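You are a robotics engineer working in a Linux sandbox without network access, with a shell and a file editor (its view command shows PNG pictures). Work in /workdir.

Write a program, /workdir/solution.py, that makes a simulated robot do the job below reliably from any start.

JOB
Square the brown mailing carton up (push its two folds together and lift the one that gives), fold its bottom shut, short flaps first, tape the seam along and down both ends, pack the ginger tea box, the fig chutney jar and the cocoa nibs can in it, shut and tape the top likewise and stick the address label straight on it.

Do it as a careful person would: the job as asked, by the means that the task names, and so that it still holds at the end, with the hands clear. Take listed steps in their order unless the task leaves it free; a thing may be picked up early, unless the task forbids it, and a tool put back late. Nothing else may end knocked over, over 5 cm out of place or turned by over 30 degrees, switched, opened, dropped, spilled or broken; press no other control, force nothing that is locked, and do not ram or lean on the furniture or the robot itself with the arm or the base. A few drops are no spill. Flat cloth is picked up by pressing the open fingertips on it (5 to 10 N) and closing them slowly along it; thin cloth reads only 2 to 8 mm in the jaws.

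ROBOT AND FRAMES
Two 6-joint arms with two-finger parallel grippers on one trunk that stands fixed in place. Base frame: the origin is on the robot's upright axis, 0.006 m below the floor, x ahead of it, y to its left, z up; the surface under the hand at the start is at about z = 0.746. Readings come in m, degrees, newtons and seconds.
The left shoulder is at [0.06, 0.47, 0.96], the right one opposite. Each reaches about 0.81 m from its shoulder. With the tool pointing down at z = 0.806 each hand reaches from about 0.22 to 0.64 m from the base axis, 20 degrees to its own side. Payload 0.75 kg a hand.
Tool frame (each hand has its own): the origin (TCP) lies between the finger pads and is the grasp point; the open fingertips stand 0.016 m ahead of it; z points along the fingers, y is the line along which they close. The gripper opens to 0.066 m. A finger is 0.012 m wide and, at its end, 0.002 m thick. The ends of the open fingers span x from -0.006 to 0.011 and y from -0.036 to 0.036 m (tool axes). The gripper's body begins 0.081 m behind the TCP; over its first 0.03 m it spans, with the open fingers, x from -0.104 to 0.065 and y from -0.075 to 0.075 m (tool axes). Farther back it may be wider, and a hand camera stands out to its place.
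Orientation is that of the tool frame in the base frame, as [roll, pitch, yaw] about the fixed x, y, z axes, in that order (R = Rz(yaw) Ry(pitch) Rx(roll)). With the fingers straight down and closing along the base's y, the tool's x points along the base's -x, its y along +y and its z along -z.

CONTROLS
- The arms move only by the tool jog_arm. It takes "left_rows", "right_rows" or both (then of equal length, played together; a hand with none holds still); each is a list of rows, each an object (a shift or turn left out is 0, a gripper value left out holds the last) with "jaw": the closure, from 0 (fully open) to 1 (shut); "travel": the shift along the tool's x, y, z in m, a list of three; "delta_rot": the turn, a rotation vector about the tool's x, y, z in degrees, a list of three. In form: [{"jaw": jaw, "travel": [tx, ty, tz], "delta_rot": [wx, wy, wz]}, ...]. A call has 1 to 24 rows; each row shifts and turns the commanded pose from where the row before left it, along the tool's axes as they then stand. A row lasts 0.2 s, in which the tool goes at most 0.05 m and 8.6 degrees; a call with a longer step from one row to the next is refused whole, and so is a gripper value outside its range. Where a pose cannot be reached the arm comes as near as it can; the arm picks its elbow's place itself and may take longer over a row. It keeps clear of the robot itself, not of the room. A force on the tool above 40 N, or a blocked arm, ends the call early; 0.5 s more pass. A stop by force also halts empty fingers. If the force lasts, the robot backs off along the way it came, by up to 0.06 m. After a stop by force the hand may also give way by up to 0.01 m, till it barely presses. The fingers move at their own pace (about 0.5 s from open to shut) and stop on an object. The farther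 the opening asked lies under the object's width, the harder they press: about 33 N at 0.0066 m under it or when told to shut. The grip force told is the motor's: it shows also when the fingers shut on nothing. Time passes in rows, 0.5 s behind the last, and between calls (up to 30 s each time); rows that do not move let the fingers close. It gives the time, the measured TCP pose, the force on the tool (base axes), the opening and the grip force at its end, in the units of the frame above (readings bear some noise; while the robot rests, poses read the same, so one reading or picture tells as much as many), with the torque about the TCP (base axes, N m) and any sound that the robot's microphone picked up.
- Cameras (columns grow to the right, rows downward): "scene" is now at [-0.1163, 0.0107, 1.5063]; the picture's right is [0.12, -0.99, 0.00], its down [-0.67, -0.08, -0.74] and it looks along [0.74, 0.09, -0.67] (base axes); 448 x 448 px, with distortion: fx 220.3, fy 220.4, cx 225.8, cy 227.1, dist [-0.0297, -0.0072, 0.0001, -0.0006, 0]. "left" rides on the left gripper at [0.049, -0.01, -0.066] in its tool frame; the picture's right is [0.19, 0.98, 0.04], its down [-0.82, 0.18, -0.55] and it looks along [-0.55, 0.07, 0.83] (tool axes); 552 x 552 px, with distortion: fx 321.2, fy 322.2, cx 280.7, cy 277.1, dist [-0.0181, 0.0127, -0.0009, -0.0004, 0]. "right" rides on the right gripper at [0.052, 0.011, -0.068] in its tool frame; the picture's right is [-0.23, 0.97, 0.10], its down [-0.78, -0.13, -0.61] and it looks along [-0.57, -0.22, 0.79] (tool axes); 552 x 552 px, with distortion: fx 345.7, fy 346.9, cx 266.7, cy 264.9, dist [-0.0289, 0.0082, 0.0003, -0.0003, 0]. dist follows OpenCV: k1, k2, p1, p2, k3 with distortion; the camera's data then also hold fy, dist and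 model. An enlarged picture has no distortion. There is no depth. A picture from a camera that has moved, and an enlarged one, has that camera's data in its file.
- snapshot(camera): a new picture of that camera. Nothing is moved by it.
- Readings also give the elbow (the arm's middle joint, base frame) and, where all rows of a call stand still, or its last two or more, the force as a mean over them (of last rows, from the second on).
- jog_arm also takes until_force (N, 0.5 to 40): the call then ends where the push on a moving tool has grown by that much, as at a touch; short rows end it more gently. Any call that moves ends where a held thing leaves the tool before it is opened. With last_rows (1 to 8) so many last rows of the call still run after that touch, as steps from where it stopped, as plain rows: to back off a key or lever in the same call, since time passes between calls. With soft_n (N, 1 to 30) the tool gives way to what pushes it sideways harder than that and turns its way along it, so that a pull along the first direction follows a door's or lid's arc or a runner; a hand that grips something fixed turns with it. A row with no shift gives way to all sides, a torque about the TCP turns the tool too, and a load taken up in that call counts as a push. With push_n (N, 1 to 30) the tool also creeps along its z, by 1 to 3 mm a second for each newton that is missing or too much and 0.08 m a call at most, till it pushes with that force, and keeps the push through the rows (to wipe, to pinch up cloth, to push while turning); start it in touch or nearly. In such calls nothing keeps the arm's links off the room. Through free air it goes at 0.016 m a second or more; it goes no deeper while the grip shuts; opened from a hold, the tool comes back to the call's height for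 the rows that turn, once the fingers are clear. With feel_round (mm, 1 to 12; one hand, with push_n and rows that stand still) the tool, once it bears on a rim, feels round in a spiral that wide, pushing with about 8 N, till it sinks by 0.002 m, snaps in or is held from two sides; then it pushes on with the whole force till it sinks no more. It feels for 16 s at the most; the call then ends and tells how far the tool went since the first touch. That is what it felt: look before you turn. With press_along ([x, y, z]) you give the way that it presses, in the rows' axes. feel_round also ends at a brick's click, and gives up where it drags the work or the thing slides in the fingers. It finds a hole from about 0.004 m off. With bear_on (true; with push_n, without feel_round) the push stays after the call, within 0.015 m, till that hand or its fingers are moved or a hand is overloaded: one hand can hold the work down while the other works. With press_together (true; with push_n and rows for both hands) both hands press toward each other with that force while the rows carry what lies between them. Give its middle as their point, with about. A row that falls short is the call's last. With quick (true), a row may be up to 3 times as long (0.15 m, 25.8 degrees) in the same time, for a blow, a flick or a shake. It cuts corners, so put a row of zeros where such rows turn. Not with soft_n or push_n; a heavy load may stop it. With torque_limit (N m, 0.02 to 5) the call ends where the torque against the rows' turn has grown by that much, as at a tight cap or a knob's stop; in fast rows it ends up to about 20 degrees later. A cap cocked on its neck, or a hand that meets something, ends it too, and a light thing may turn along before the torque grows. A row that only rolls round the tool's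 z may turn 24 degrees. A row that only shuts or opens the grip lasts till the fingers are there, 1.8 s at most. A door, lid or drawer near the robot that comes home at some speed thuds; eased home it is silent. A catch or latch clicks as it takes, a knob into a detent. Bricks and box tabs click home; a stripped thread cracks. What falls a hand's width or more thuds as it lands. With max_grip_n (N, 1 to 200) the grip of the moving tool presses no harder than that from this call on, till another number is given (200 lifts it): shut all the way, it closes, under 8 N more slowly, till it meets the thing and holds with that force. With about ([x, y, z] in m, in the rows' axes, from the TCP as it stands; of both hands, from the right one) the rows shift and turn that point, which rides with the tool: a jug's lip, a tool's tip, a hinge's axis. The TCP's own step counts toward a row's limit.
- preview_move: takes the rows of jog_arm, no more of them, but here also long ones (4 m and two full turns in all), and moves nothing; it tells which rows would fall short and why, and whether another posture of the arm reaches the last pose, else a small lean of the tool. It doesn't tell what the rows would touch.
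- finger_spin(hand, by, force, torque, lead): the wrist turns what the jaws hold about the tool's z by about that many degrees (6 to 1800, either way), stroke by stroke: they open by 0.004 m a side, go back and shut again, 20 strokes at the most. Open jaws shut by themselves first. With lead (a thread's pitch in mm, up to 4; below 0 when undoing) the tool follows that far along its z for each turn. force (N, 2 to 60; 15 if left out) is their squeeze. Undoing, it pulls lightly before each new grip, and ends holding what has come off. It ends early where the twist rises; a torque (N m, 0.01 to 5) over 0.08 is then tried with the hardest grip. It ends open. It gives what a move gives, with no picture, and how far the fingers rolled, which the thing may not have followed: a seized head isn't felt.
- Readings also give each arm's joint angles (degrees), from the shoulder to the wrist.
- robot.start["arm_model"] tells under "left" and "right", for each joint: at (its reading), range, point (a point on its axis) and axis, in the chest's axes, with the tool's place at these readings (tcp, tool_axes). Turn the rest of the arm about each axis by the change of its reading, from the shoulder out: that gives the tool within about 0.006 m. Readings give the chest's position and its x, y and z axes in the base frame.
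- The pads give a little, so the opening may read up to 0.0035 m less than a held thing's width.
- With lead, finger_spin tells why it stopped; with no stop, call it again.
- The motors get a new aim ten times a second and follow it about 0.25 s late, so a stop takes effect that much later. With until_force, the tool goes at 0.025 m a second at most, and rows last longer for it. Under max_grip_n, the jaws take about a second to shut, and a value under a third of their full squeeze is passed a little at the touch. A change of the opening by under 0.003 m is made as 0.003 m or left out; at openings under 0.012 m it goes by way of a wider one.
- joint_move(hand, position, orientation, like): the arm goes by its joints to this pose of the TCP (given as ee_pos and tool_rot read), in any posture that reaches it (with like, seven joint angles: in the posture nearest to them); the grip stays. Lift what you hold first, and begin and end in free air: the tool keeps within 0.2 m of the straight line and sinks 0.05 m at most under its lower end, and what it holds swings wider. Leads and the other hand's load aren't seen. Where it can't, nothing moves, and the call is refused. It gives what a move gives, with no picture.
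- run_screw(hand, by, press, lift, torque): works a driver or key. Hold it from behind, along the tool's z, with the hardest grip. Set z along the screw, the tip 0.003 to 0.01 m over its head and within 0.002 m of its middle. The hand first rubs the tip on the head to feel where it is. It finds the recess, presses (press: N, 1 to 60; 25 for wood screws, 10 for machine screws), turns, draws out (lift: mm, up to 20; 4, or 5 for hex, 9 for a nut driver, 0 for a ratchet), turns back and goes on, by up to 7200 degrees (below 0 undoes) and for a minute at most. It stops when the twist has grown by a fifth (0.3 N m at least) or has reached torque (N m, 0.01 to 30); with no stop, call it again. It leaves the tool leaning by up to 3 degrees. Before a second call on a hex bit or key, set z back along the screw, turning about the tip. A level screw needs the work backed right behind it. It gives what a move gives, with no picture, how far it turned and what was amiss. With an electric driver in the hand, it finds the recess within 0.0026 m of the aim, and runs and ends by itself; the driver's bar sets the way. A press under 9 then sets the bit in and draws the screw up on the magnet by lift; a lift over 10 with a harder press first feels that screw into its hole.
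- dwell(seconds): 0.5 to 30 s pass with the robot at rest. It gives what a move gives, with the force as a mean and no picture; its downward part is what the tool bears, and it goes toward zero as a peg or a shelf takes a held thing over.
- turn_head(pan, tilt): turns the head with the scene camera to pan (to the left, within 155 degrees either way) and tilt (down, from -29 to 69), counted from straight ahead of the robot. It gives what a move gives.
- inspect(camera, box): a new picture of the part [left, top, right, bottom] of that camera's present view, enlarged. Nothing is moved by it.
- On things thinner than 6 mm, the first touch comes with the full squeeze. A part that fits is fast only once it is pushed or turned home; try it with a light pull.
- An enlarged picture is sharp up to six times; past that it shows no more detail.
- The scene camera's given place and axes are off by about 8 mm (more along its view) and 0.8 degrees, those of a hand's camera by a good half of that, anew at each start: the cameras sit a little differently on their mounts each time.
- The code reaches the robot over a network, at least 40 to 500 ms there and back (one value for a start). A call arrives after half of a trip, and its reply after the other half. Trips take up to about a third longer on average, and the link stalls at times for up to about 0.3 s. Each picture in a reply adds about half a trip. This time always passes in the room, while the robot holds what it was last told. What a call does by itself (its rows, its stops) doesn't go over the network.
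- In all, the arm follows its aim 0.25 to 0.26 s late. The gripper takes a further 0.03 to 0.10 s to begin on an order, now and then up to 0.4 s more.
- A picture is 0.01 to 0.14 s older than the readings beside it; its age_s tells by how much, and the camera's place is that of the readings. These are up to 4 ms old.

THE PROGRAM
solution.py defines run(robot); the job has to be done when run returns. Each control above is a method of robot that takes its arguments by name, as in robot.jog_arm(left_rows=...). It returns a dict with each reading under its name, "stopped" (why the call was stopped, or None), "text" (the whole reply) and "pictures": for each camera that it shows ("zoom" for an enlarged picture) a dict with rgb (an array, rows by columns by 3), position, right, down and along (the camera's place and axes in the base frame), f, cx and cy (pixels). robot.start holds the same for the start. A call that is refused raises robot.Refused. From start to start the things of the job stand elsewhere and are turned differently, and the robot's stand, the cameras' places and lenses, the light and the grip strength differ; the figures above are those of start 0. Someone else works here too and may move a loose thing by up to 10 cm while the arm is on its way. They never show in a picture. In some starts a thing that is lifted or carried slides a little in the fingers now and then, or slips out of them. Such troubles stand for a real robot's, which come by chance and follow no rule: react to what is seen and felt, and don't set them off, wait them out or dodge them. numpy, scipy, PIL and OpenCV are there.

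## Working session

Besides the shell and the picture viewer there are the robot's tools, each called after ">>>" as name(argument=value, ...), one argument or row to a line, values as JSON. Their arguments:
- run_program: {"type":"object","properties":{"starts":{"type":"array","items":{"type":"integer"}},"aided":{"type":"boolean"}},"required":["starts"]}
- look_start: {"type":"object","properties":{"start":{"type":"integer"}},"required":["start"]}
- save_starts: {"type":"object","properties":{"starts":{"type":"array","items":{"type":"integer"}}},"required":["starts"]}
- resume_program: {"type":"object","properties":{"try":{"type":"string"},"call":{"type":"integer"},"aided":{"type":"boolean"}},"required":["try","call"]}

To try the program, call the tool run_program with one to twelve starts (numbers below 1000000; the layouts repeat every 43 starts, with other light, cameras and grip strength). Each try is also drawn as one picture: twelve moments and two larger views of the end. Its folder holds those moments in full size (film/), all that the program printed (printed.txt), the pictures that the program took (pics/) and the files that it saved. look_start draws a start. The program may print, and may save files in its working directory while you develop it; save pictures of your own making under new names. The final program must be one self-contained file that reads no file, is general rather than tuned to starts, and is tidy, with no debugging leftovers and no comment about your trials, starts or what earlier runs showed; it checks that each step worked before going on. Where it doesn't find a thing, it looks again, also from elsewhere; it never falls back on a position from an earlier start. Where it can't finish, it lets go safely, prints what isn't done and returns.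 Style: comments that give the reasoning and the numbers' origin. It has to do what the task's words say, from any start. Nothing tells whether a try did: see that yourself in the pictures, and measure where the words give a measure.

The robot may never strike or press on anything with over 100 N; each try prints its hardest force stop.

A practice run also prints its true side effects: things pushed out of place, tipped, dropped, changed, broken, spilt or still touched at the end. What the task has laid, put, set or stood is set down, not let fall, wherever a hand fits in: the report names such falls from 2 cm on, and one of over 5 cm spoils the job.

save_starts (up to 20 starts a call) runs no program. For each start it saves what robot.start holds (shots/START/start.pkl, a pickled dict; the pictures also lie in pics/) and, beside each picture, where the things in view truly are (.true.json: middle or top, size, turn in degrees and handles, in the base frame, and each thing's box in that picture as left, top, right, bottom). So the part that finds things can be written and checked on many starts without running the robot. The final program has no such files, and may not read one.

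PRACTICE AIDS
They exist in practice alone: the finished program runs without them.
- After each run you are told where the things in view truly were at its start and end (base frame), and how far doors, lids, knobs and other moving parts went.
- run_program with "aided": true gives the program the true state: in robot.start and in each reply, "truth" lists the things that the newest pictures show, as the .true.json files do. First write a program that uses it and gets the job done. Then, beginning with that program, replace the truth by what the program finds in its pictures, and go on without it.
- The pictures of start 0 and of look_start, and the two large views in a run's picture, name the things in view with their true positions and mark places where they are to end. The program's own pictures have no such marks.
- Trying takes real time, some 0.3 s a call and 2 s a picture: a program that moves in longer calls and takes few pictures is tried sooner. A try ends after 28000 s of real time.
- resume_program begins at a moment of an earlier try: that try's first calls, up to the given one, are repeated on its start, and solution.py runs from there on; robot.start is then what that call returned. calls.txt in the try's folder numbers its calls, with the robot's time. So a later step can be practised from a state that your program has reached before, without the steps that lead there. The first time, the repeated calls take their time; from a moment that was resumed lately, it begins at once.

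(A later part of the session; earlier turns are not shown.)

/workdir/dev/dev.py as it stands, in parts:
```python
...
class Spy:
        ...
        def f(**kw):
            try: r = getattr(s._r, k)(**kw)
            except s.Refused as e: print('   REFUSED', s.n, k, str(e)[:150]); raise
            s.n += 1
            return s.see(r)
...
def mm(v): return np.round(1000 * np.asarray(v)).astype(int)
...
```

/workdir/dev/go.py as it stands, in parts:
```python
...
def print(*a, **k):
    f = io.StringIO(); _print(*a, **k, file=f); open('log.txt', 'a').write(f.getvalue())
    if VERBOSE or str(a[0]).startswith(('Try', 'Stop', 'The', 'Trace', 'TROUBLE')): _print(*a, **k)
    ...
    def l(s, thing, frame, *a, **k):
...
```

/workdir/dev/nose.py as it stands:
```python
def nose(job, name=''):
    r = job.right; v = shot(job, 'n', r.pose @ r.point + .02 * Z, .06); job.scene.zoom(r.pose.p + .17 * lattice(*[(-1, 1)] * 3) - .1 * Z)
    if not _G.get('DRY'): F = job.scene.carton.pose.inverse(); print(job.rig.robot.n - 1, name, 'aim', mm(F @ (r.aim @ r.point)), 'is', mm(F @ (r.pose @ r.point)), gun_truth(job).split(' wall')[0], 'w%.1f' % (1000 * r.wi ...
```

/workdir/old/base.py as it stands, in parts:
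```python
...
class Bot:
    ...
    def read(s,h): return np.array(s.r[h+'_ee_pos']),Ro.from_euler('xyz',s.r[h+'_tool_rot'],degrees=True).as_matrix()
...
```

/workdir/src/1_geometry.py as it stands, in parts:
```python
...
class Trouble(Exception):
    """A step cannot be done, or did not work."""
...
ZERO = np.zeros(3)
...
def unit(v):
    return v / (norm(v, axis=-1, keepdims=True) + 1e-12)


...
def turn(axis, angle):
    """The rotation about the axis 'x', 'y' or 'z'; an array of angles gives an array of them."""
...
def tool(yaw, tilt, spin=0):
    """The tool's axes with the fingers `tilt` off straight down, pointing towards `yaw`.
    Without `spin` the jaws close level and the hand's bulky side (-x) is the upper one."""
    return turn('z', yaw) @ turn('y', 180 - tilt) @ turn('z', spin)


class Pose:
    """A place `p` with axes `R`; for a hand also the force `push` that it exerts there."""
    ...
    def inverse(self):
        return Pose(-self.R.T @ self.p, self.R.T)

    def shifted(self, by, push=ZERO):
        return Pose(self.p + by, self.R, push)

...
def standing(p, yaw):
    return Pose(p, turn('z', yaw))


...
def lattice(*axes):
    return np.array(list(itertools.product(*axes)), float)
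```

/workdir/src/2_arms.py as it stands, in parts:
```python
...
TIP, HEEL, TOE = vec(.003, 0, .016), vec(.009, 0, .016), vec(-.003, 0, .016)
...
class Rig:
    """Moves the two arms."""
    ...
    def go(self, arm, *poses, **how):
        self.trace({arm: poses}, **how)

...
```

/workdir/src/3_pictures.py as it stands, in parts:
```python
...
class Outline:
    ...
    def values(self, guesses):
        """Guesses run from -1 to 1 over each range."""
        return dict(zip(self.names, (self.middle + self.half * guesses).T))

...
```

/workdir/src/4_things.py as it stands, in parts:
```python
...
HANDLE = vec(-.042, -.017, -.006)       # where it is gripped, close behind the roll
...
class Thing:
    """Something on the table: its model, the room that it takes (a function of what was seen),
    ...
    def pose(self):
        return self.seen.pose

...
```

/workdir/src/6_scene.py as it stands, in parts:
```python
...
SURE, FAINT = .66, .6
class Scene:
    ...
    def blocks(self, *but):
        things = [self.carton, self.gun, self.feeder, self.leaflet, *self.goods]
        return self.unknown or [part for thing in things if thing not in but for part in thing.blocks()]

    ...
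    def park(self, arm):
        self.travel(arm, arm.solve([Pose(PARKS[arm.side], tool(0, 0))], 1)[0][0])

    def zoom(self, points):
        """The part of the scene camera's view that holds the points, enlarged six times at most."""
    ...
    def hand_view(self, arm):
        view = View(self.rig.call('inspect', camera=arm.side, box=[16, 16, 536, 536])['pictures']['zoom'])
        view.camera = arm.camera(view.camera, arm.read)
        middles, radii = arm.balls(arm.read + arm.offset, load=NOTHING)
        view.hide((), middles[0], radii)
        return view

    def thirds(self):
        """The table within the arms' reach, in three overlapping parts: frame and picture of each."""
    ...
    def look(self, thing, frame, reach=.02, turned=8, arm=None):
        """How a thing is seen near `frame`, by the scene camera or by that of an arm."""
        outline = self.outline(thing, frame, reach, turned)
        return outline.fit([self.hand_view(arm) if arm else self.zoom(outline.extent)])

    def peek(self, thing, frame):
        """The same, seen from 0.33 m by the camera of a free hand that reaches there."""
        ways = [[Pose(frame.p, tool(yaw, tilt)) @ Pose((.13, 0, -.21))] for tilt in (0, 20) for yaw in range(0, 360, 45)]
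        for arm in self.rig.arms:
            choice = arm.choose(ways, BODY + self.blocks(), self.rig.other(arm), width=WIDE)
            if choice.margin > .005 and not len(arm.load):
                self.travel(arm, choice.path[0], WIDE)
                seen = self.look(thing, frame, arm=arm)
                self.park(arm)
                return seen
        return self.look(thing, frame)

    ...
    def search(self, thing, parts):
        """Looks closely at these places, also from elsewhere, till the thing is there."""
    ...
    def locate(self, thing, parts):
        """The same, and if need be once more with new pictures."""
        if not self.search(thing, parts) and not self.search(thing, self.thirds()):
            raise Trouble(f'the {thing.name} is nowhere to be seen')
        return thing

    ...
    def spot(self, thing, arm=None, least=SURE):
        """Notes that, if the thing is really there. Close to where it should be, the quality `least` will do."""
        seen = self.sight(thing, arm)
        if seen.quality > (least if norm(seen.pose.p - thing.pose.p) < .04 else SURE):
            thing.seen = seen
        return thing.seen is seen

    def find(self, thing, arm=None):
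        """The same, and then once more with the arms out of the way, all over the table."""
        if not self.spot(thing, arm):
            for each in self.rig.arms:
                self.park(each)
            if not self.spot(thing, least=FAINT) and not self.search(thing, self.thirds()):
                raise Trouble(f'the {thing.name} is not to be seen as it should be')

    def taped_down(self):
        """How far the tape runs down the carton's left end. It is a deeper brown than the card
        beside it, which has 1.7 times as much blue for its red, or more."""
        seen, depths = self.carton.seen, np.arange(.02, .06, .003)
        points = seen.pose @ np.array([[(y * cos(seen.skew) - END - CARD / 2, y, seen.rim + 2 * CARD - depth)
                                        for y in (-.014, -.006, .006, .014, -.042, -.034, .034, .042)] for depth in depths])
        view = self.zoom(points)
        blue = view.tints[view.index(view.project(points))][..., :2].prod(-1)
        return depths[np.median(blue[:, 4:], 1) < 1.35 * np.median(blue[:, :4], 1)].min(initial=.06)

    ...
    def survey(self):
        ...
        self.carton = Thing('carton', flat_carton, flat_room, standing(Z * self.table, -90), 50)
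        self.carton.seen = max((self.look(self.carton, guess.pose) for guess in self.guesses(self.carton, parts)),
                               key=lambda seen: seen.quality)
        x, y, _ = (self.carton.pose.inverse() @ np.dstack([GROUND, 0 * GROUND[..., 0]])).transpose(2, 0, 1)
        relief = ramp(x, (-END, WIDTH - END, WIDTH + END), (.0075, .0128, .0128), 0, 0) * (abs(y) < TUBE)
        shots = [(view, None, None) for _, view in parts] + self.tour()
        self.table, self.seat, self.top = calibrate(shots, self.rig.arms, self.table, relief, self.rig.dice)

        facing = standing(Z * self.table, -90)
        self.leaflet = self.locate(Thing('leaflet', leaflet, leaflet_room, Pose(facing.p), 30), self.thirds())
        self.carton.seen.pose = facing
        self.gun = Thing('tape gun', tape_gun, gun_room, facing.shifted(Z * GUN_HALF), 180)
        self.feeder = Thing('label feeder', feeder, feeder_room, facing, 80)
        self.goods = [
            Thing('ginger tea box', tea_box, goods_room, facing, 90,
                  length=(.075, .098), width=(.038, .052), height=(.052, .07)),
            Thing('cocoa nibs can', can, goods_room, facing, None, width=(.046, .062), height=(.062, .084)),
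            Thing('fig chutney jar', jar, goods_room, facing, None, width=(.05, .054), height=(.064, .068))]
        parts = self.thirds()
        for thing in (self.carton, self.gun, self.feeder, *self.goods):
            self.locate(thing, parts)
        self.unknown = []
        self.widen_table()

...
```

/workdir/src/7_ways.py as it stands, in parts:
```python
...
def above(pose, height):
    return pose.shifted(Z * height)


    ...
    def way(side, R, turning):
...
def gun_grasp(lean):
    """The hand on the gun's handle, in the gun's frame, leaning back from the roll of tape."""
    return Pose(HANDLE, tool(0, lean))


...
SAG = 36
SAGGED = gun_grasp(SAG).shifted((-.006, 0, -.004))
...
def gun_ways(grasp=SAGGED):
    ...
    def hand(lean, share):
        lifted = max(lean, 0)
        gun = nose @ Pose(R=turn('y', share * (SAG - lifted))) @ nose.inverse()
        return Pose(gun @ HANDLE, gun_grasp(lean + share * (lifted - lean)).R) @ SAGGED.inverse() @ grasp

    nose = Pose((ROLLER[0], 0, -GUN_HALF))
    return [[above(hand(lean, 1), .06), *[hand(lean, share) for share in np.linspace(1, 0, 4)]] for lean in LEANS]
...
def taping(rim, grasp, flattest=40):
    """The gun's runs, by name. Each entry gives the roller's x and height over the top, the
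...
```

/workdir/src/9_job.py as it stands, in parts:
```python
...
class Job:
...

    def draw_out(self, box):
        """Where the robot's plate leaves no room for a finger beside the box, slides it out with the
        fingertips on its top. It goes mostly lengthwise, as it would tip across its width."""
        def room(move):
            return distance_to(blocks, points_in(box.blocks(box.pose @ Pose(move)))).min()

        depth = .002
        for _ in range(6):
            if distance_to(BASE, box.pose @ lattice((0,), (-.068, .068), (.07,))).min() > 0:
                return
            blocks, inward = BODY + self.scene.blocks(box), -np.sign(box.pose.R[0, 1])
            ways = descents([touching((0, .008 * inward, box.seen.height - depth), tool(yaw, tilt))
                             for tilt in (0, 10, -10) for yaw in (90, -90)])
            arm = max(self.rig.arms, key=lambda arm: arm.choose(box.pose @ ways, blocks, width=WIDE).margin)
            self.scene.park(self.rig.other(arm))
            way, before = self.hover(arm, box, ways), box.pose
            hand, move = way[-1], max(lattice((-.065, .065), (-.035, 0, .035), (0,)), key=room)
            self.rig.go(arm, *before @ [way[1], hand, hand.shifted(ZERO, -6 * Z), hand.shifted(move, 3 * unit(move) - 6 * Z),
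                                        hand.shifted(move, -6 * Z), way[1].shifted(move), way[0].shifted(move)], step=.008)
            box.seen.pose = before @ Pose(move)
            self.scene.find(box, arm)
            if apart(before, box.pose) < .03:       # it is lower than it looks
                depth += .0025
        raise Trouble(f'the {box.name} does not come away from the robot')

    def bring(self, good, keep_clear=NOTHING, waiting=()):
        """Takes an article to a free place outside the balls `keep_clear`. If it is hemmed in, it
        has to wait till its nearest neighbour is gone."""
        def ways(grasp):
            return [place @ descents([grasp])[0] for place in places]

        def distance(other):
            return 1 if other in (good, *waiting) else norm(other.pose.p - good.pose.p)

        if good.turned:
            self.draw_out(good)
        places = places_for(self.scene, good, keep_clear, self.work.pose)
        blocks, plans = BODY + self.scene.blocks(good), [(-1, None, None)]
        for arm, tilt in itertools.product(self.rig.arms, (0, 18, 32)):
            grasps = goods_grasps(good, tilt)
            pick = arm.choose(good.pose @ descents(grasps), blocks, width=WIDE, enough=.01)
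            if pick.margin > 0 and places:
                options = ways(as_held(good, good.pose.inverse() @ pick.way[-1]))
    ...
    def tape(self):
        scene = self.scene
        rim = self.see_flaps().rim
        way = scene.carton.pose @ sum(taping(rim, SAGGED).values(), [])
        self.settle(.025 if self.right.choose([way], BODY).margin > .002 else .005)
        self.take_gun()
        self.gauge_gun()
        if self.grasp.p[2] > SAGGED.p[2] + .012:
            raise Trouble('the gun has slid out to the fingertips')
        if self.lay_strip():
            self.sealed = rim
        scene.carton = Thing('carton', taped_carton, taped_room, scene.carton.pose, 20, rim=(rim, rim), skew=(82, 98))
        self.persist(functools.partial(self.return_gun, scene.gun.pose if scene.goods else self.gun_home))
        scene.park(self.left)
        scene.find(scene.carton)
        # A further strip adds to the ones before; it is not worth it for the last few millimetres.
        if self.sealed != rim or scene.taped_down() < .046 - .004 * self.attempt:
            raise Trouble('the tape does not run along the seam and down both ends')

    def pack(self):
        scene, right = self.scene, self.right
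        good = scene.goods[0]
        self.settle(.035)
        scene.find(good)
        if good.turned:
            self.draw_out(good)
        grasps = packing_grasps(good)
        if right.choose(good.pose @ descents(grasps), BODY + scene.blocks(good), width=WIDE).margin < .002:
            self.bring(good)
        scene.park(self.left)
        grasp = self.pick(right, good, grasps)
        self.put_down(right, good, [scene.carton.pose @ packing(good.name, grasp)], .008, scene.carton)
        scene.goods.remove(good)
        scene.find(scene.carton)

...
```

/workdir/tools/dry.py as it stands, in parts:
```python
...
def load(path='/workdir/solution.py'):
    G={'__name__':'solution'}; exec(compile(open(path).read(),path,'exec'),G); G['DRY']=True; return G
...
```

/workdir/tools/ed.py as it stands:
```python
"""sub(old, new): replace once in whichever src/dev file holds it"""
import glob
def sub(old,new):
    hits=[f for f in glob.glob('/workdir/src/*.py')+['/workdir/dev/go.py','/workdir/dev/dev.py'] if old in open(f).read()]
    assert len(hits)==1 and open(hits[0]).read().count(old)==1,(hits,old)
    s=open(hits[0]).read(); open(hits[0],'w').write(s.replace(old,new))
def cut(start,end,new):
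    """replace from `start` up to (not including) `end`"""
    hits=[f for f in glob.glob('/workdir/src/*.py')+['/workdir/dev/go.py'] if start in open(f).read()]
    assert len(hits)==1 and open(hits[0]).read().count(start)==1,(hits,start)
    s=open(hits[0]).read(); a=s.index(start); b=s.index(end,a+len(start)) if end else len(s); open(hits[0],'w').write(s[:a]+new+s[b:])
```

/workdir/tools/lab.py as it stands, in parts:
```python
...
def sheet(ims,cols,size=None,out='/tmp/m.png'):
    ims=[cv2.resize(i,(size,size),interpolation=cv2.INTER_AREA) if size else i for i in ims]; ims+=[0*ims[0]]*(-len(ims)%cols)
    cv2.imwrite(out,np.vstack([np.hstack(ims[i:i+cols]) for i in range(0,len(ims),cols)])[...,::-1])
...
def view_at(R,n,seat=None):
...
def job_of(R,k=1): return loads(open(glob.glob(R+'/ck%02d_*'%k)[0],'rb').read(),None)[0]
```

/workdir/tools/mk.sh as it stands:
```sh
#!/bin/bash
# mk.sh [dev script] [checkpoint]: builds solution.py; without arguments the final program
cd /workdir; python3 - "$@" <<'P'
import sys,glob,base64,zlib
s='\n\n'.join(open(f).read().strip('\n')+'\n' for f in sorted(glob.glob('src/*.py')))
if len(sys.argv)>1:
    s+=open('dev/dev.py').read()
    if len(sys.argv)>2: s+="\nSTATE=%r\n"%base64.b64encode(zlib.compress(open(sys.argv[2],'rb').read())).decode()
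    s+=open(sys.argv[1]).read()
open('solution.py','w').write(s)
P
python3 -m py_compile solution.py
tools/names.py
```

```bash
cd /workdir && grep -n "HANDLE\b.*=\|^ROLL" src/4_things.py; grep -H "left the tool\|slipped\|leaves" runs/*/log.txt runs/*/printed.txt 2>/dev/null | grep -v "Trying" | sed 's/runs\///; s/\/[a-z]*.txt//' | sort -u | cut -c1-190
```

```text
14:ROLL, ROLL_RADIUS = vec(.04, .0095, 0), .053
15:ROLLER, ROLLER_RADIUS = vec(.1415, -.0505, 0), .012
16:HANDLE = vec(-.042, -.017, -.006)       # where it is gripped, close behind the roll
077_start2:   TXT 96 stopped in row 4 (right hand): the held thing left the tool; the commanded pose is now the measured one
077_start2:TROUBLE n=96 square_up make_room clear bring pick trace _logged_play play: a move was stopped: stopped in row 4 (right hand): the held thing left the tool; the commanded pose is n
077_start3:   TXT 107 stopped in row 4 (right hand): the held thing left the tool; the commanded pose is now the measured one
077_start3:TROUBLE n=107 square_up make_room clear bring pick trace _logged_play play: a move was stopped: stopped in row 4 (right hand): the held thing left the tool; the commanded pose is 
077_start4:   TXT 84 stopped in row 4 (left hand): the held thing left the tool; the commanded pose is now the measured one
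077_start4:TROUBLE n=84 square_up make_room clear bring pick trace _logged_play play: a move was stopped: stopped in row 4 (left hand): the held thing left the tool; the commanded pose is no
092_start97:   TXT 70 stopped in row 10 (right hand): the held thing left the tool; the commanded pose is now the measured one
092_start97:TROUBLE n=70 square_up make_room clear take_gun trace _logged_play play: a move was stopped: stopped in row 10 (right hand): the held thing left the tool; the commanded pose is n
103_start89:   TXT 89 stopped in row 5 (left hand): the held thing left the tool; the commanded pose is now the measured one
103_start89:TROUBLE n=89 square_up make_room clear bring pick trace _logged_play play: a move was stopped: stopped in row 5 (left hand): the held thing left the tool; the commanded pose is n
103_start94:   TXT 422 stopped in row 19 (right hand): the held thing left the tool; the commanded pose is now the measured one
103_start97:   TXT 107 stopped in row 7 (right hand): the held thing left the tool; the commanded pose is now the measured one
103_start97:TROUBLE n=107 square_up make_room clear bring pick trace _logged_play play: a move was stopped: stopped in row 7 (right hand): the held thing left the tool; the commanded pose is
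104_start105:   TXT 80 stopped in row 4 (right hand): the held thing left the tool; the commanded pose is now the measured one
108_start133:   TXT 88 stopped in row 9 (left hand): the held thing left the tool; the commanded pose is now the measured one
108_start133:TROUBLE n=88 square_up make_room clear bring pick trace _logged_play play: a move was stopped: stopped in row 9 (left hand): the held thing left the tool; the commanded pose is 
108_start146:   TXT 280 stopped in row 5 (right hand): the held thing left the tool; the commanded pose is now the measured one
108_start146:TROUBLE n=280 pack pick trace _logged_play play: a move was stopped: stopped in row 5 (right hand): the held thing left the tool; the commanded pose is now the measured one
```

```bash
cd /workdir && sed -n 1,30p src/4_things.py | head -40; sed -n 140,175p src/4_things.py; cat tools/lb.py
```

```text
# -------------------------------------------------------------------------------- the things

# The carton. Its frame lies on the table under its middle, with x along the long walls, from
# the left hand to the right one, and y away from the robot. While it is flat or lies open on
# its side, that is the middle of the long wall that it rests on.
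LENGTH, WIDTH, WALL, FLAP, CARD = .2208, .1503, .101, .075, .0035
END, SIDE, TUBE = LENGTH / 2, WIDTH / 2, WALL / 2 + FLAP
FLAT = 2        # the angle at which its short walls lie while it is flat
# Its rim, the height of the upper short flaps' creases, when it stands on its open top flaps
# and when it stands on its shut bottom. The long flaps' creases lie one thickness higher.
BOTTOM_UP, UPRIGHT = TUBE + WALL / 2 - CARD, WALL - CARD
# The tape gun, lying on its side: x from the handle to the nose, z up from the tape's middle.
GUN_HALF = .029
ROLL, ROLL_RADIUS = vec(.04, .0095, 0), .053
ROLLER, ROLLER_RADIUS = vec(.1415, -.0505, 0), .012
HANDLE = vec(-.042, -.017, -.006)       # where it is gripped, close behind the roll
IN_JAWS = Pose(HANDLE, turn('x', -90))  # z from jaw to jaw: it can only slide in x, y and yaw
# The label lies on the feeder's top and juts out at its -y side.
FEEDER_TOP, LABEL_WIDTH, LABEL_LENGTH, LABEL_EDGE = .075, .076, .114, -.083
TABLE_HALF = .6


def face(*corners, colour=None):
    return colour, [*corners, corners[0]]


def line(*corners):
    return None, corners




class Thing:
    """Something on the table: its model, the room that it takes (a function of what was seen),
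    how far it may be turned (None if it is round), the ranges of its sizes, and how it was last
    seen or is expected."""

    def __init__(self, name, model, room, pose, turned, **sizes):
        self.name, self.model, self.room, self.turned, self.sizes = name, model, room, turned, sizes
        self.seen = SimpleNamespace(pose=pose, **{size: np.mean(span) for size, span in sizes.items()})

    @property
    def pose(self):
        return self.seen.pose

    def blocks(self, pose=None):
        return [((pose or self.pose) @ middle, half) for middle, half in self.room(self.seen)]


def flat_room(seen):
    return [block(Pose(), (-END, -TUBE, 0), (END + WIDTH, TUBE, .008 + WIDTH * sin(getattr(seen, 'skew', FLAT))))]


def lying_room(seen):
    shift = WIDTH * cos(seen.skew)
    return [block(Pose(), (min(shift, 0) - END, seen.near, 0), (max(shift, 0) + END, TUBE, WIDTH + CARD))]


def standing_room(seen):
    top = seen.rim + 2 * CARD + FLAP * cos(min(seen.near, seen.far))
    return [block(Pose(), (-END, -SIDE, 0), (END, SIDE, top))]


def taped_room(seen):
    return [block(Pose(), (-END, -SIDE, 0), (END, SIDE, seen.rim + 2 * CARD))]

#!/usr/bin/env python3
# lb.py run first last [side]: the hands' logged places in the base frame
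import sys,glob; sys.path.insert(0,'/workdir/tools')
from lab import *
R='/workdir/runs/'+sys.argv[1]; job,n,T,k=loads(open(sorted(glob.glob(R+'/ck*.pkl'))[0],'rb').read(),None)
for n,side,motors,read,slide,push,q,w,force in pickle.load(open(R+'/log.pkl','rb')):
    a=getattr(job,side); q=q+a.offset
    if int(sys.argv[2])<=n<=int(sys.argv[3]) and side.startswith(''.join(sys.argv[4:])): print(n,side[0],np.round(read).astype(int),np.round(1000*(a.pose_at(q)@TIP)).astype(int),'off',np.round(1000*(a.pose_at(read+a.offset)@TIP-a.pose_at(q)@TIP)).astype(int),'P',np.round(push).astype(int),'F',np.round(force).astype(int))
```

```bash
cd /workdir && for R in 077_start2 077_start3 077_start4 103_start89 103_start97 104_start105 108_start133 108_start146; do echo "-- $R"; grep -B4 -A6 -m1 "TXT.*left the tool" runs/$R/log.txt | grep -E "look|grip|heard|width" | cut -c1-150 | head -5; done
```

```text
-- 077_start2
  80 look can(hand) q0.95 (0.394 0.018 -90) moved [2 2] width=0.062 height=0.066 err [ 2 -4] 0 [0.058, 0.058, 0.069]
  89 look can(hand) q0.94 (0.519 -0.598 44) moved [-1  2] width=0.0617 height=0.0663 err [-4 -6] -0 [0.058, 0.058, 0.069]
  93 look jar(hand) q0.93 (0.354 -0.044 -90) moved [0 0] width=0.0523 height=0.0663 err [ 0 -6] 0 [0.052, 0.052, 0.066]
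  109 look jar(hand) q0.92 (0.355 -0.042 -90) moved [1 2] width=0.0517 height=0.068 err [ 0 -5] 0 [0.052, 0.052, 0.066]
  118 look jar(hand) q0.90 (0.529 -0.213 29) moved [9 7] width=0.0511 height=0.0668 err [-1 -7] 0 [0.052, 0.052, 0.066]
-- 077_start3
  86 look can(hand) q0.89 (0.439 0.267 63) moved [-1  7] width=0.0563 height=0.062 err [-2  4] 0 [0.052, 0.052, 0.071]
  90 look tea_box(hand) q0.96 (0.301 0.189 -96) moved [-4 -1] length=0.0896 width=0.0473 height=0.0583 err [-3  1] -2 [0.09, 0.048, 0.058]
  100 look tea_box(hand) q0.88 (0.261 0.306 76) moved [1 6] length=0.092 width=0.048 height=0.0554 err [-2  3] -1 [0.09, 0.048, 0.058]
  104 look jar(hand) q0.90 (0.385 0.102 -90) moved [0 1] width=0.0528 height=0.0679 err [-5  0] 0 [0.052, 0.052, 0.066]
  120 look jar(hand) q0.88 (0.387 0.105 -90) moved [2 3] width=0.053 height=0.0665 err [-5  0] -0 [0.052, 0.052, 0.066]
-- 077_start4
  69 look tea_box(hand) q0.79 (0.382 0.071 -55) moved [ 3 -5] length=0.0809 width=0.0436 height=0.0532 err [ 8 -4] -1 [0.09, 0.045, 0.061]
  78 look tea_box(hand) q0.79 (0.618 -0.599 -13) moved [-2  1] length=0.0755 width=0.0422 height=0.0572 err [ 2 -8] -0 [0.09, 0.045, 0.061]
  81 look jar(hand) q0.92 (0.464 0.042 -90) moved [1 1] width=0.0521 height=0.0664 err [-1  0] 0 [0.052, 0.052, 0.066]
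  95 look jar(hand) q0.92 (0.463 0.036 -90) moved [-1 -6] width=0.0524 height=0.066 err [-1  0] 0 [0.052, 0.052, 0.066]
TROUBLE n=98 square_up make_room clear bring pick grip: the jaws did not close on the fig chutney jar
-- 103_start89
  82 look tape_gun(hand) q0.81 (0.514 -0.512 20) moved [6 4]  err [-12   0] 0 
  86 look can(hand) q0.96 (0.379 0.231 -90) moved [ 1 -9] width=0.058 height=0.0621 err [-3 -9] 0 [0.052, 0.052, 0.071]
  87 grip left off [-2  2 -1] width 50.2
  96 look flat_carton q0.91 (0.404 -0.127 -84) moved [0 0] 
  99 look tea_box(hand) q0.94 (0.300 0.187 -95) moved [1 0] length=0.0902 width=0.0477 height=0.0562 err [-4  0] -1 [0.09, 0.048, 0.058]
-- 103_start97
  104 look can(hand) q0.97 (0.311 0.107 -90) moved [-1  0] width=0.0537 height=0.0651 err [1 3] -0 [0.051, 0.051, 0.067]
  105 grip right off [ 0 -2 -1] width 50.5
  115 look flat_carton q0.91 (0.438 -0.245 -74) moved [0 0] 
-- 104_start105
  77 look tea_box(hand) q0.84 (0.241 0.019 -75) moved [0 2] length=0.0922 width=0.0493 height=0.052 err [1 4] 0 [0.09, 0.048, 0.056]
  78 grip right off [-1 -1 -1] width 57.0
-- 108_start133
  74 grip right off [-1  0 -2] width 45.1
  82 look tea_box(hand) q0.99 (0.617 -0.600 -13) moved [-3  0] length=0.0879 width=0.0445 height=0.0607 err [2 0] 0 [0.09, 0.045, 0.061]
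  85 look jar(hand) q0.91 (0.467 0.042 -90) moved [0 1] width=0.0524 height=0.0663 err [2 0] 0 [0.052, 0.052, 0.066]
  86 grip left off [-1  1 -1] width 43.5
  95 look flat_carton q0.90 (0.482 -0.216 -104) moved [0 0] 
-- 108_start146
  273 look can(hand) q0.93 (0.238 -0.023 68) moved [-2 -3] width=0.0496 height=0.0754 err [-3  1] 0 [0.05, 0.05, 0.078]
  277 look can(hand) q0.98 (0.237 -0.023 68) moved [-1  0] width=0.053 height=0.0763 err [-4  1] 0 [0.05, 0.05, 0.078]
  278 grip right off [-2  4  1] width 49.4
  290 look can q0.95 (0.237 -0.020 68) moved [0 3] width=0.0507 height=0.0713 err [-3  1] 0 [0.05, 0.05, 0.078]
  294 look can(hand) q0.98 (0.236 -0.020 68) moved [-1  0] width=0.0532 height=0.0761 err [-4  1] 0 [0.05, 0.05, 0.078]
```

```bash
cd /workdir && awk '/== 7/,/== 8/' runs/108_start146/log.txt | grep -v "true tilt" | cut -c1-200 | head -40; python3 tools/lb.py 108_start146 218 246 l
```

```text
== 7 pack the ginger tea box n=215 t=570
  216 look tea_box q0.83 (0.218 0.197 -88) moved [0 0] length=0.0898 width=0.0423 height=0.0575 err [1 2] -0 [0.088, 0.047, 0.063]
  218 enter left 0.011 #0 [-61.  -2. 120.  -8.  67. -59.] ['draw_out', 'hover']
  220 look tea_box(hand) q0.96 (0.212 0.196 -88) moved [-6 -1] length=0.0859 width=0.0453 height=0.067 err [-5  1] -0 [0.088, 0.047, 0.063]
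   TXT 221 stopped in row 22 (left hand): the force on the tool passed its limit at 41 N (the readings are from after the stop); the commanded pose is now the measured one
TROUBLE n=221 pack draw_out trace _logged_play play: a move was stopped: stopped in row 22 (left hand): the force on the tool passed its limit at 41 N (the readings are from after the stop); the comma
Trying again, as a move was stopped: stopped in row 22 (left hand): the force on the tool passed its limit at 41 N (the readings are from after the stop); the commanded pose is now the measured one.
  228 look tea_box q0.85 (0.221 0.193 -88) moved [ 9 -3] length=0.0898 width=0.0453 height=0.0546 err [1 3] -0 [0.088, 0.047, 0.063]
  231 look tea_box(hand) q0.86 (0.220 0.192 -88) moved [-1 -1] length=0.0931 width=0.0491 height=0.0521 err [0 2] -0 [0.088, 0.047, 0.063]
   TXT 232 stopped in row 18 (left hand): the force on the tool passed its limit at 53 N (the readings are from after the stop); the commanded pose is now the measured one
TROUBLE n=232 pack draw_out trace _logged_play play: a move was stopped: stopped in row 18 (left hand): the force on the tool passed its limit at 53 N (the readings are from after the stop); the comma
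Trying again, as a move was stopped: stopped in row 18 (left hand): the force on the tool passed its limit at 53 N (the readings are from after the stop); the commanded pose is now the measured one.
  239 look tea_box q0.82 (0.220 0.192 -88) moved [0 0] length=0.09 width=0.0458 height=0.0569 err [0 3] -0 [0.088, 0.047, 0.063]
  242 look tea_box(hand) q0.87 (0.215 0.190 -88) moved [-5 -1] length=0.0851 width=0.0449 height=0.0688 err [-5  1] -0 [0.088, 0.047, 0.063]
  245 look tea_box(hand) q0.97 (0.257 0.128 -88) moved [6 1] length=0.09 width=0.0474 height=0.0586 err [-1  2] -0 [0.088, 0.047, 0.063]
  249 look tea_box(hand) q0.97 (0.255 0.135 -88) moved [-2  7] length=0.0951 width=0.0508 height=0.0523 err [-3  9] -0 [0.088, 0.047, 0.063]
  250 grip right off [-1  0 -2] width 47.8
  255 look standing_carton q0.84 (0.359 -0.200 -72) moved [1 0] skew=92.3 left=0.521 right=-3.25 near=0.811 far=-4.54
  260 look standing_carton q0.85 (0.359 -0.200 -72) moved [1 0] skew=92.1 left=0.359 right=-3.45 near=1.06 far=-4.55
== 8 pack the cocoa nibs can n=260 t=674
219 l [-61  -2 120  -8  65 -59] [180 196 912] off [ 0  1 -3] P [0 0 0] F [  5 -10  -2]
221 l [-62  11 127  -1  41 -63] [206 190 806] off [0 0 0] P [0 0 0] F [  6 -11   6]
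223 l [-62   1 124   0  53 -63] [206 190 866] off [0 2 5] P [0 0 0] F [-1 -1 -8]
225 l [ -1 -22 112   0  89  -1] [ 297  470 1044] off [ 2 -2 -1] P [0 0 0] F [ 1 -1 -7]
230 l [-60  -1 119  -8  65 -59] [183 192 909] off [ 2 -1  1] P [0 0 0] F [ 1 -1  6]
232 l [-61  11 127   0  41 -63] [211 191 806] off [0 0 0] P [0 0 0] F [-1  2 -1]
234 l [-61   2 123   0  53 -63] [211 190 867] off [ 1 -2  3] P [0 0 0] F [ 1  1 -8]
236 l [  0 -23 113   0  89   0] [ 297  470 1044] off [-2  0 -1] P [0 0 0] F [ 1 -2 -8]
241 l [-61  -1 119  -8  65 -59] [182 191 911] off [ 1  0 -1] P [0 0 0] F [ 1 -2  5]
244 l [-61  12 102  -8  69 -60] [214 125 911] off [ 1 -1 -2] P [0 0 0] F [-1  1 -7]
246 l [ -1 -22 112   0  89   0] [ 297  470 1044] off [3 0 1] P [0 0 0] F [10 -1  4]
```

```bash
cd /workdir && grep -c "draw_out" runs/10[5-8]_*/log.txt | grep -v ":0"; cat tools/x.sh; grep -n "^def \|^class " -A1 dev/dev.py | cut -c1-170 | head -70
```

```text
runs/105_start135/log.txt:2
runs/105_start140/log.txt:1
runs/105_start148/log.txt:2
runs/108_start146/log.txt:3
#!/bin/bash
# x.sh checkpoint [LAST] < extra code: dev build with extra code, and a dry run
cd /workdir; (cat dev/go.py; echo "LAST = ${2:-99}"; cat) > /tmp/x.py; tools/mk.sh /tmp/x.py $1; OMP_NUM_THREADS=1 tools/dry.py 16 | tail -${3:-3}
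6:class _P(pickle.Pickler):
7-    def persistent_id(s, o):
--
10:def dumps(o):
11-    f = io.BytesIO(); _P(f, 4).dump(o); return f.getvalue()
12:def loads(b, robot=None):
13-    class U(pickle.Unpickler):
--
16:class Spy:
17-    """counts calls, keeps the truth"""
--
38:def _logged_play(s, paths, *a, **k):
39-    try: return _play(s, paths, *a, **k)
--
43:def drawn(o, view):
44-    im = view.rgb.copy(); m = view.hidden > 0; im[m] = im[m] * .75 + np.uint8([0, 0, 50]); px = view.project(o.corners(o.best, view.camera.p)[1])[0]
--
49:def truth_of(T, name):
50-    """true (place, yaw, sizes) of a thing as the models count them"""
--
58:def shot(job, name, centre, half=.16, models=()):
59-    """a scene zoom with models [(pose, lines)] drawn on it"""
--
65:def hshot(job, arm, name, target, directions, dist=.22, half=.09):
66-    """a hand camera's enlarged picture of a point, from one of the (yaw, tilt) directions"""
--
71:def ck(job, k, name='x'): open('ck%02d%s_%d.pkl' % (k, name, job.rig.robot.n), 'wb').write(dumps((job, job.rig.robot.n, job.rig.robot.T, k)))
72:def mm(v): return np.round(1000 * np.asarray(v)).astype(int)
73:def gun_truth(job):
74-    T = job.rig.robot.T; F = job.scene.carton.pose; G = job.right.pose @ job.grasp.inverse(); t = T['red tape gun']
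--
78:def watch(job, rows=8):
79-    """splits the moves and tells how the carton truly lies after each part"""
```

```bash
cd /workdir && python3 - <<'E'
import sys; sys.path.insert(0,'tools')
from ed import *
# leaflet in a wide picture
sub("""        facing = standing(Z * self.table, -90)
        self.leaflet = self.locate(Thing('leaflet', leaflet, leaflet_room, Pose(facing.p), 30), self.thirds())
""","""        facing, far = standing(Z * self.table, -90), Pose((.62, -.25, self.table))
        self.leaflet = self.locate(Thing('leaflet', leaflet, leaflet_room, far, 30),
                                   [(far, self.zoom(far @ lattice((-.15, .25), (-.45, .45), (0, .27))))])
""")
sub("""        scene.find(good)
        if good.turned:""","""        if good.turned:""")
# a hand's camera looks round about
sub("""    def peek(self, thing, frame):
""","""    def peek(self, thing, frame, *ranges):
""")
sub("""                seen = self.look(thing, frame, arm=arm)
                self.park(arm)""","""                seen = self.look(thing, frame, *ranges, arm=arm)
                self.park(arm)""")
cut("    def find(self, thing, arm=None):","    def taped_down",'''    def find(self, thing, arm=None):
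        """The same, and then with the arms out of the way, from above in case it is hidden, and all over the table."""
        if self.spot(thing, arm):
            return
        for each in self.rig.arms:
            self.park(each)
        if self.spot(thing, least=FAINT):
            return
        if thing in self.goods and (seen := self.peek(thing, thing.pose, .12, 90)).quality > SURE:
            thing.seen = seen
        elif not self.search(thing, self.thirds()):
            raise Trouble(f'the {thing.name} is not to be seen as it should be')

''')
sub('''    """The hand on the gun's handle, in the gun's frame, leaning back from the roll of tape."""
    return Pose(HANDLE, tool(0, lean))''','''    """The hand on the gun's handle, in the gun's frame, leaning back from the roll of tape.
    From a forward lean it walks back along the handle as it comes upright, by 0.5 mm a degree."""
    return Pose(HANDLE - X * .0005 * min(lean, 0), tool(0, lean))''')
sub("""        gun = nose @ Pose(R=turn('y', share * (SAG - lifted))) @ nose.inverse()
        return Pose(gun @ HANDLE, gun_grasp(lean + share * (lifted - lean)).R) @ SAGGED.inverse() @ grasp
""","""        gun = nose @ Pose(R=turn('y', share * (SAG - lifted))) @ nose.inverse()
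        held = gun_grasp(lean + share * (lifted - lean))
        return Pose(gun @ held.p, held.R) @ SAGGED.inverse() @ grasp
""")
sub("sum(taping(rim, SAGGED).values(), [])","sum(taping(rim, self.grasp).values(), [])")
# draw_out by touch
sub("""        depth = .002
        for _ in range(6):
""","""        for force in range(1, 7):
""")
sub("box.seen.height - depth), tool(yaw, tilt))","box.seen.height + .012), tool(yaw, tilt))")
cut("            hand, move = way[-1], max(lattice(","        raise Trouble(f'the {box.name} does not come","""            move = max(lattice((-.065, .065), (-.035, 0, .035), (0,)) @ before.R.T, key=room)
            self.rig.go(arm, *before @ way[1:], step=.01)
            hand = self.feel_down(arm)
            self.rig.go(arm, hand.shifted(ZERO, -force * Z), hand.shifted(move, 2 * unit(move) - force * Z),
                        hand.shifted(move), *[pose.shifted(move) for pose in before @ way[1::-1]], step=.008)
            box.seen.pose = before.shifted(move)
            self.scene.find(box, arm)
""")
sub("box.blocks(box.pose @ Pose(move))","box.blocks(box.pose.shifted(move))")
sub("    def draw_out(self, box):",'''    def feel_down(self, arm):
        """Lowers the hand in small steps till it follows no more: a picture tells a height only to 0.01 m."""
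        for _ in range(14):
            height = arm.height
            self.rig.go(arm, above(arm.aim, -.0025))
            if arm.height > height - .001:
                break
        return arm.aim

    def draw_out(self, box):''')
E
grep -n "def shifted" -A4 src/1_geometry.py; sed -n 78,92p dev/dev.py; ls runs/108_start146/ck07*
tools/x.sh runs/108_start146/ck07*.pkl 7 <<'E'
def before(job, robot):
    play = Rig.play
    def p(s, paths, *a, **k):
        if not any(f.name == 'draw_out' for f in traceback.extract_stack()) or any(f.name in ('travel',) for f in traceback.extract_stack()): return play(s, paths, *a, **k)
        (arm, path), = paths.items()
        for i in range(0, len(path), 3):
            play(s, {arm: path[i:i + 3]}, *a, **k)
            if arm.height < .83:
                o = ''
                if len(path) > 5: job.scene.hand_view(arm); t = [v for n, v in robot.T.items() if 'tea' in n]; o = t and (t[0]['centre'], t[0].get('tilt'))
                print(robot.n, mm(arm.aim @ TIP), mm(arm.pose @ TIP - arm.aim @ TIP), np.round(robot.last.get(arm.side + '_force', 0)), o)
    Rig.play = p
E
```

```text
109:    def shifted(self, by, push=ZERO):
110-        return Pose(self.p + by, self.R, push)
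111-
112-    def toward(self, other, shares):
113-        spin = twist_of(self.R.T @ other.R)
def watch(job, rows=8):
    """splits the moves and tells how the carton truly lies after each part"""
    call = Rig.call; F = job.scene.carton.pose; R = job.rig.robot
    def c(s, control, **k):
        if control != 'jog_arm': return call(s, control, **k)
        keys = [n for n in k if n.endswith('_rows')]
        for i in range(0, len(k[keys[0]]), rows):
            r = call(s, control, **{**k, **{n: k[n][i:i + rows] for n in keys}})
            if r['stopped']: break
            cv2.imwrite('w%03d.jpg' % (R.n + 1), job.scene.zoom(F @ lattice((-.16, .16), (-.1, .1), (.03, .25))).rgb[..., ::-1]); T = R.T
            mid = (vec(*T['carton']['centre']) + T['back wall']['centre']) / 2 if T['back wall']['n'] == R.n else vec(*T['carton']['centre']) + heading(T['carton']['yaw'] + 90) * .0765
            print(R.n, *['%s%s' % (a.side[0], mm(F.inverse() @ (a.pose @ a.point))) for a in job.rig.arms if a.side + '_rows' in keys], 'box', mm(F.inverse() @ mid)[:2], round(T['carton']['yaw'] - F.yaw), T['carton']['tilt'],
                  ' '.join('%s=%.0f' % (''.join(w[0] for w in n.split()), t['now']) for n, t in sorted(T.items()) if 'now' in t and t['n'] == R.n and abs(t['now']) > 3 and n not in ('back wall', 'right wall')), ''.join(l[6:] for l in r['text'].splitlines() if 'heard' in l))
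        return r
    Rig.call = c
runs/108_start146/ck07_215.pkl
  296 enter right 0.020 #0 [ 48.   0. 107. -21.  56.  53.] ['pack', 'put_down']
The end
== dry 16: 86 calls, 12 pics, sim 125 s, cpu 0 s
```

>>> resume_program(
  try="108_start146",
  call=215,
  aided=true,
)

```text
start 146: the program ran to its end; ended at 644 s after 43 calls; force stops 0; side effects: none; picture: runs/109_start146/film.png
truly, at the start (base frame, m): brown mailing carton middle [0.414, -0.112, 0.744], turned -89.0 degrees; ginger tea box middle [0.217, 0.195, 0.774], turned -88.0 degrees; brown mailing carton inside top [0.369, -0.113, 0.821], turned -89.0 degrees; fig chutney jar middle [0.298, 0.149, 0.776], turned -53.0 degrees; cocoa nibs can middle [0.287, 0.214, 0.782], turned -131.0 degrees; address label middle [0.42, 0.239, 0.818], turned -100.0 degrees; brown mailing carton left bottom flap middle [0.328, -0.079, 0.751], turned to 0.0 degrees (shut 90.0, open 0.0); brown mailing carton front bottom flap middle [0.325, -0.114, 0.744], turned to 0.0 degrees (shut 90.0, open 0.0); brown mailing carton left wall middle [0.413, -0.077, 0.751], turned to 2.0 degrees (shut 90.0, open 0.0); brown mailing carton left top flap middle [0.498, -0.075, 0.751], turned to 0.0 degrees (shut 90.0, open 0.0); brown mailing carton back bottom flap middle [0.329, -0.264, 0.754], turned to 0.0 degrees (shut 90.0, open 0.0); brown mailing carton front top flap middle [0.503, -0.11, 0.744], turned to 0.0 degrees (shut 90.0, open 0.0); brown mailing carton back wall middle [0.417, -0.262, 0.754], turned to 178.0 degrees (shut 90.0, open 0.0); brown mailing carton back top flap middle [0.506, -0.26, 0.754], turned to 0.0 degrees (shut 90.0, open 0.0); label feeder middle [0.446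, 0.235, 0.78], turned -100.0 degrees; carton leaflet middle [0.681, -0.133, 0.875], turned -99.0 degrees
truly, at the end (base frame, m): brown mailing carton middle [0.436, -0.179, 0.795], turned -72.0 degrees; ginger tea box middle [0.38, -0.225, 0.781], turned -174.0 degrees; fig chutney jar middle [0.259, -0.441, 0.776], turned 15.0 degrees; cocoa nibs can middle [0.287, 0.214, 0.782], turned -131.0 degrees; address label middle [0.42, 0.239, 0.818], turned -100.0 degrees; brown mailing carton front top flap middle [0.435, -0.179, 0.884], turned to 1.1 degrees (shut 90.0, open 0.0); brown mailing carton back top flap middle [0.29, -0.226, 0.884], turned to 0.0 degrees (shut 90.0, open 0.0); brown mailing carton right top flap middle [0.397, -0.309, 0.88], turned to 0.0 degrees (shut 90.0, open 0.0); brown mailing carton left top flap middle [0.329, -0.096, 0.88], turned to -0.0 degrees (shut 90.0, open 0.0); brown mailing carton back wall middle [0.29, -0.226, 0.795], turned to 90.2 degrees (shut 90.0, open 0.0); brown mailing carton right wall middle [0.397, -0.309, 0.795], turned to 89.8 degrees (shut 90.0, open 0.0); brown mailing carton left wall middle [0.329, -0.096, 0.795], turned to 89.8 degrees (shut 90.0, open 0.0); brown mailing carton front bottom flap middle [0.4, -0.19, 0.745], turned to 90.2 degrees (shut 90.0, open 0.0); brown mailing carton right bottom flap middle [0.385, -0.272, 0.748], turned to 89.9 degrees (shut 90.0, open 0.0); brown mailing carton left bottom flap middle [0.34, -0.132, 0.748], turned to 89.9 degrees (shut 90.0, open 0.0); carton leaflet middle [0.681, -0.133, 0.875], turned -99.0 degrees
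truly, parts that move: brown mailing carton left bottom flap turns from 90 (shut) to 0 (open) degrees: 0 at the start, 0 to 95.5 on the way, 89.9 at the end; brown mailing carton front bottom flap turns from 90 (shut) to 0 (open) degrees: 0 at the start, 0 to 90.3 on the way, 90.2 at the end; brown mailing carton left wall turns from 90 (shut) to 0 (open) degrees: 2 at the start, 2 to 130.4 on the way, 89.8 at the end; brown mailing carton left top flap turns from 90 (shut) to 0 (open) degrees: 0 at the start, 0 to 0 on the way, -0 at the end; brown mailing carton back bottom flap turns from 90 (shut) to 0 (open) degrees: 0 at the start, 0 to 90.3 on the way, 90.2 at the end; brown mailing carton front top flap turns from 90 (shut) to 0 (open) degrees: 0 at the start, -0.4 to 5.1 on the way, 1.1 at the end; brown mailing carton back wall turns from 90 (shut) to 0 (open) degrees: 178 at the start, 49.6 to 178 on the way, 90.2 at the end; brown mailing carton back top flap turns from 90 (shut) to 0 (open) degrees: 0 at the start, -0.1 to 1.3 on the way, 0 at the end
== 7 pack the ginger tea box n=215 t=570
  217 enter left 0.017 #0 [-61.  -3. 118.  -8.  69. -60.] ['draw_out', 'hover']
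  219 look tea_box(hand) q0.94 (0.211 0.196 -88) moved [-7 -1] length=0.0852 width=0.0449 height=0.07 err [-6  1] -0 [0.088, 0.047, 0.063]
224 [203 196 813] [-1  1 -1] [ 1. -2.  5.] ([0.217, 0.195, 0.774], 0)
225 [203 196 811] [-1  0 -1] [ 2. -2.  6.] 
226 [203 196 808] [-1  0  0] [ 2. -2.  6.] 
227 [203 196 806] [0 0 1] [ 1. -2.  5.] 
228 [203 196 803] [-1 -1  3] [ 1.  0. 13.] 
230 [211 183 803] [-2  0  2] [-8. 14. 15.] ([0.223, 0.184, 0.774], 0)
232 [222 164 803] [-1  2  3] [-8. 13. 12.] ([0.234, 0.166, 0.774], 0)
234 [233 144 803] [1 0 3] [-7. 12. 11.] ([0.247, 0.145, 0.774], 0)
236 [240 132 803] [0 1 3] [-7. 11. 10.] ([0.253, 0.133, 0.774], 0)
238 [240 132 826] [-1  3 -3] [ 0.  3. -8.] ([0.253, 0.133, 0.774], 0)
  244 look tea_box(hand) q0.96 (0.252 0.136 -88) moved [4 4] length=0.0905 width=0.0473 height=0.0572 err [-1  3] 0 [0.088, 0.047, 0.063]
  245 enter right 0.012 #5 [ 65.  49.  49.  18.  71. -30.] ['pick', 'hover']
  248 look tea_box(hand) q0.89 (0.250 0.142 -88) moved [-2  7] length=0.094 width=0.0506 height=0.0535 err [-3  9] 0 [0.088, 0.047, 0.063]
  249 grip right off [-4  0 -5] width 47.5
  251 enter right 0.020 #0 [ 48.   0. 107. -21.  56.  53.] ['pack', 'put_down']
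  254 look standing_carton q0.84 (0.359 -0.200 -72) moved [ 1 -1] skew=92.2 left=-1.14 right=-1.98 near=0.945 far=-5.34
        true tilt 90 yaw -72.0 mid [ 0.363 -0.202  0.795] bbf=90 btf=0 bw=90 fbf=90 ftf=1 lbf=90 ltf=-0 lw=90 rbf=90 rtf=0 rw=90
  258 look standing_carton q0.85 (0.359 -0.200 -72) moved [ 1 -1] skew=92.1 left=-0.395 right=-1.64 near=1.1 far=-4.8
        true tilt 90 yaw -72.0 mid [ 0.363 -0.202  0.795] bbf=90 btf=0 bw=90 fbf=90 ftf=1 ltf=-0 lw=90 rbf=90 rtf=0 rw=90
The end
```

```bash
cd /workdir && for t in tea_box can jar; do echo $t; grep -h "look $t" runs/*/log.txt | grep -o "\[0\.[0-9]*, 0\.[0-9]*, 0\.[0-9]*\]" | sort | uniq | tr -d ' ' | sed 's/0\.//g' | tr '\n' ' '; echo; done; python3 - <<'E'
import glob,json,collections
S=collections.defaultdict(set)
for f in glob.glob('/workdir/shots/*/pics/*scene.true.json'):
    d=json.load(open(f)); d=d if isinstance(d,list) else d.get('things',d)
    for t in d:
        if any(w in t['name'] for w in ('tea','can','jar')) and 'size' in t: S[t['name']].add(tuple(t['size']))
import numpy as np
for k,v in S.items(): v=np.array(list(v)); print(k,len(v),v.min(0),v.max(0))
E
```

```text
tea_box
[08,046,057] [081,042,059] [083,044,062] [083,048,061] [084,043,063] [084,046,061] [084,047,062] [085,042,057] [087,047,058] [088,045,063] [088,047,063] [088,048,064] [089,045,058] [089,047,058] [09,045,061] [09,046,063] [09,048,056] [09,048,058] [091,042,064] [091,046,058] 
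can
[05,05,078] [05,05,07] [051,051,067] [051,051,068] [051,051,075] [052,052,071] [052,052,074] [052,052,075] [052,052,076] [053,053,076] [054,054,071] [054,054,075] [055,055,072] [056,056,072] [057,057,074] [058,058,067] [058,058,069] [058,058,078] 
jar
[052,052,066] 
ginger tea box 20 [0.08  0.042 0.056] [0.091 0.048 0.064]
fig chutney jar 1 [0.052 0.052 0.066] [0.052 0.052 0.066]
cocoa nibs can 18 [0.05  0.05  0.067] [0.058 0.058 0.078]
```

```bash
cd /workdir && python3 - <<'E'
import sys; sys.path.insert(0,'tools')
from ed import *
sub("length=(.075, .098), width=(.038, .052), height=(.052, .07))","length=(.078, .094), width=(.04, .05), height=(.056, .064))")
sub("width=(.046, .062), height=(.062, .084))","width=(.048, .06), height=(.067, .078))")
E
grep -A22 -m1 "left the tool" runs/108_start133/log.txt | grep "look jar" | cut -c1-120; python3 - <<'E'
exec(open('/workdir/tools/lab.py').read())
R='/workdir/runs/108_start133'; j=job_of(R,1)
ns=[int(l.split()[0]) for l in open(R+'/log.txt') if 'look jar' in l and int(l.split()[0])>88][:5]
ims=[view_at(R,n).rgb for n in (ns[0],ns[1],ns[4])]
R='/workdir/runs/108_start146'; ims.append(view_at(R,290).rgb)
sheet(ims,4,380)
E
```

```text
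  98 look jar(hand) q0.13 (0.470 0.039 -90) moved [ 3 -3] width=0.05 height=0.064 err [-52 -79] -0 [0.052, 0.052, 0.066]
  99 look jar q0.41 (0.518 0.119 -90) moved [51 77] width=0.0513 height=0.065 err [-4  1] -0 [0.052, 0.052, 0.066]
  100 look jar q0.43 (0.518 0.118 -90) moved [ 0 -1] width=0.0515 height=0.0679 err [-4  0] -0 [0.052, 0.052, 0.066]
  103 look jar q0.20 (0.472 0.044 -90) moved [4 2] width=0.0525 height=0.0644 err [-50 -74] -0 [0.052, 0.052, 0.066]
  104 look jar q0.35 (0.583 -0.017 -90) moved [116 -59] width=0.05 height=0.0645 err [  61 -135] -0 [0.052, 0.052, 0.066
  105 look jar q0.15 (0.584 -0.017 -90) moved [0 0] width=0.0501 height=0.064 err [  62 -135] -0 [0.052, 0.052, 0.066]
  109 look jar q0.52 (0.570 -0.642 -90) moved [-1  1] width=0.0501 height=0.0642 err [  48 -760] -0 [0.052, 0.052, 0.066
  110 look jar q0.52 (0.462 0.189 -90) moved [0 0] width=0.054 height=0.0653 err [-60  71] -0 [0.052, 0.052, 0.066]
  111 look jar q0.29 (0.524 -0.086 -90) moved [9 0] width=0.0525 height=0.068 err [   2 -204] -0 [0.052, 0.052, 0.066]
  113 look jar(hand) q0.33 (0.551 -0.648 -90) moved [-19  -5] width=0.0532 height=0.0669 err [  29 -766] -0 [0.052, 0.05
  116 look jar(hand) q0.45 (0.462 0.189 -90) moved [0 0] width=0.054 height=0.068 err [-60  71] -0 [0.052, 0.052, 0.066]
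  119 look jar(hand) q0.16 (0.505 -0.106 -90) moved [ -9 -20] width=0.0512 height=0.0677 err [ -17 -224] -0 [0.052, 0.05
```

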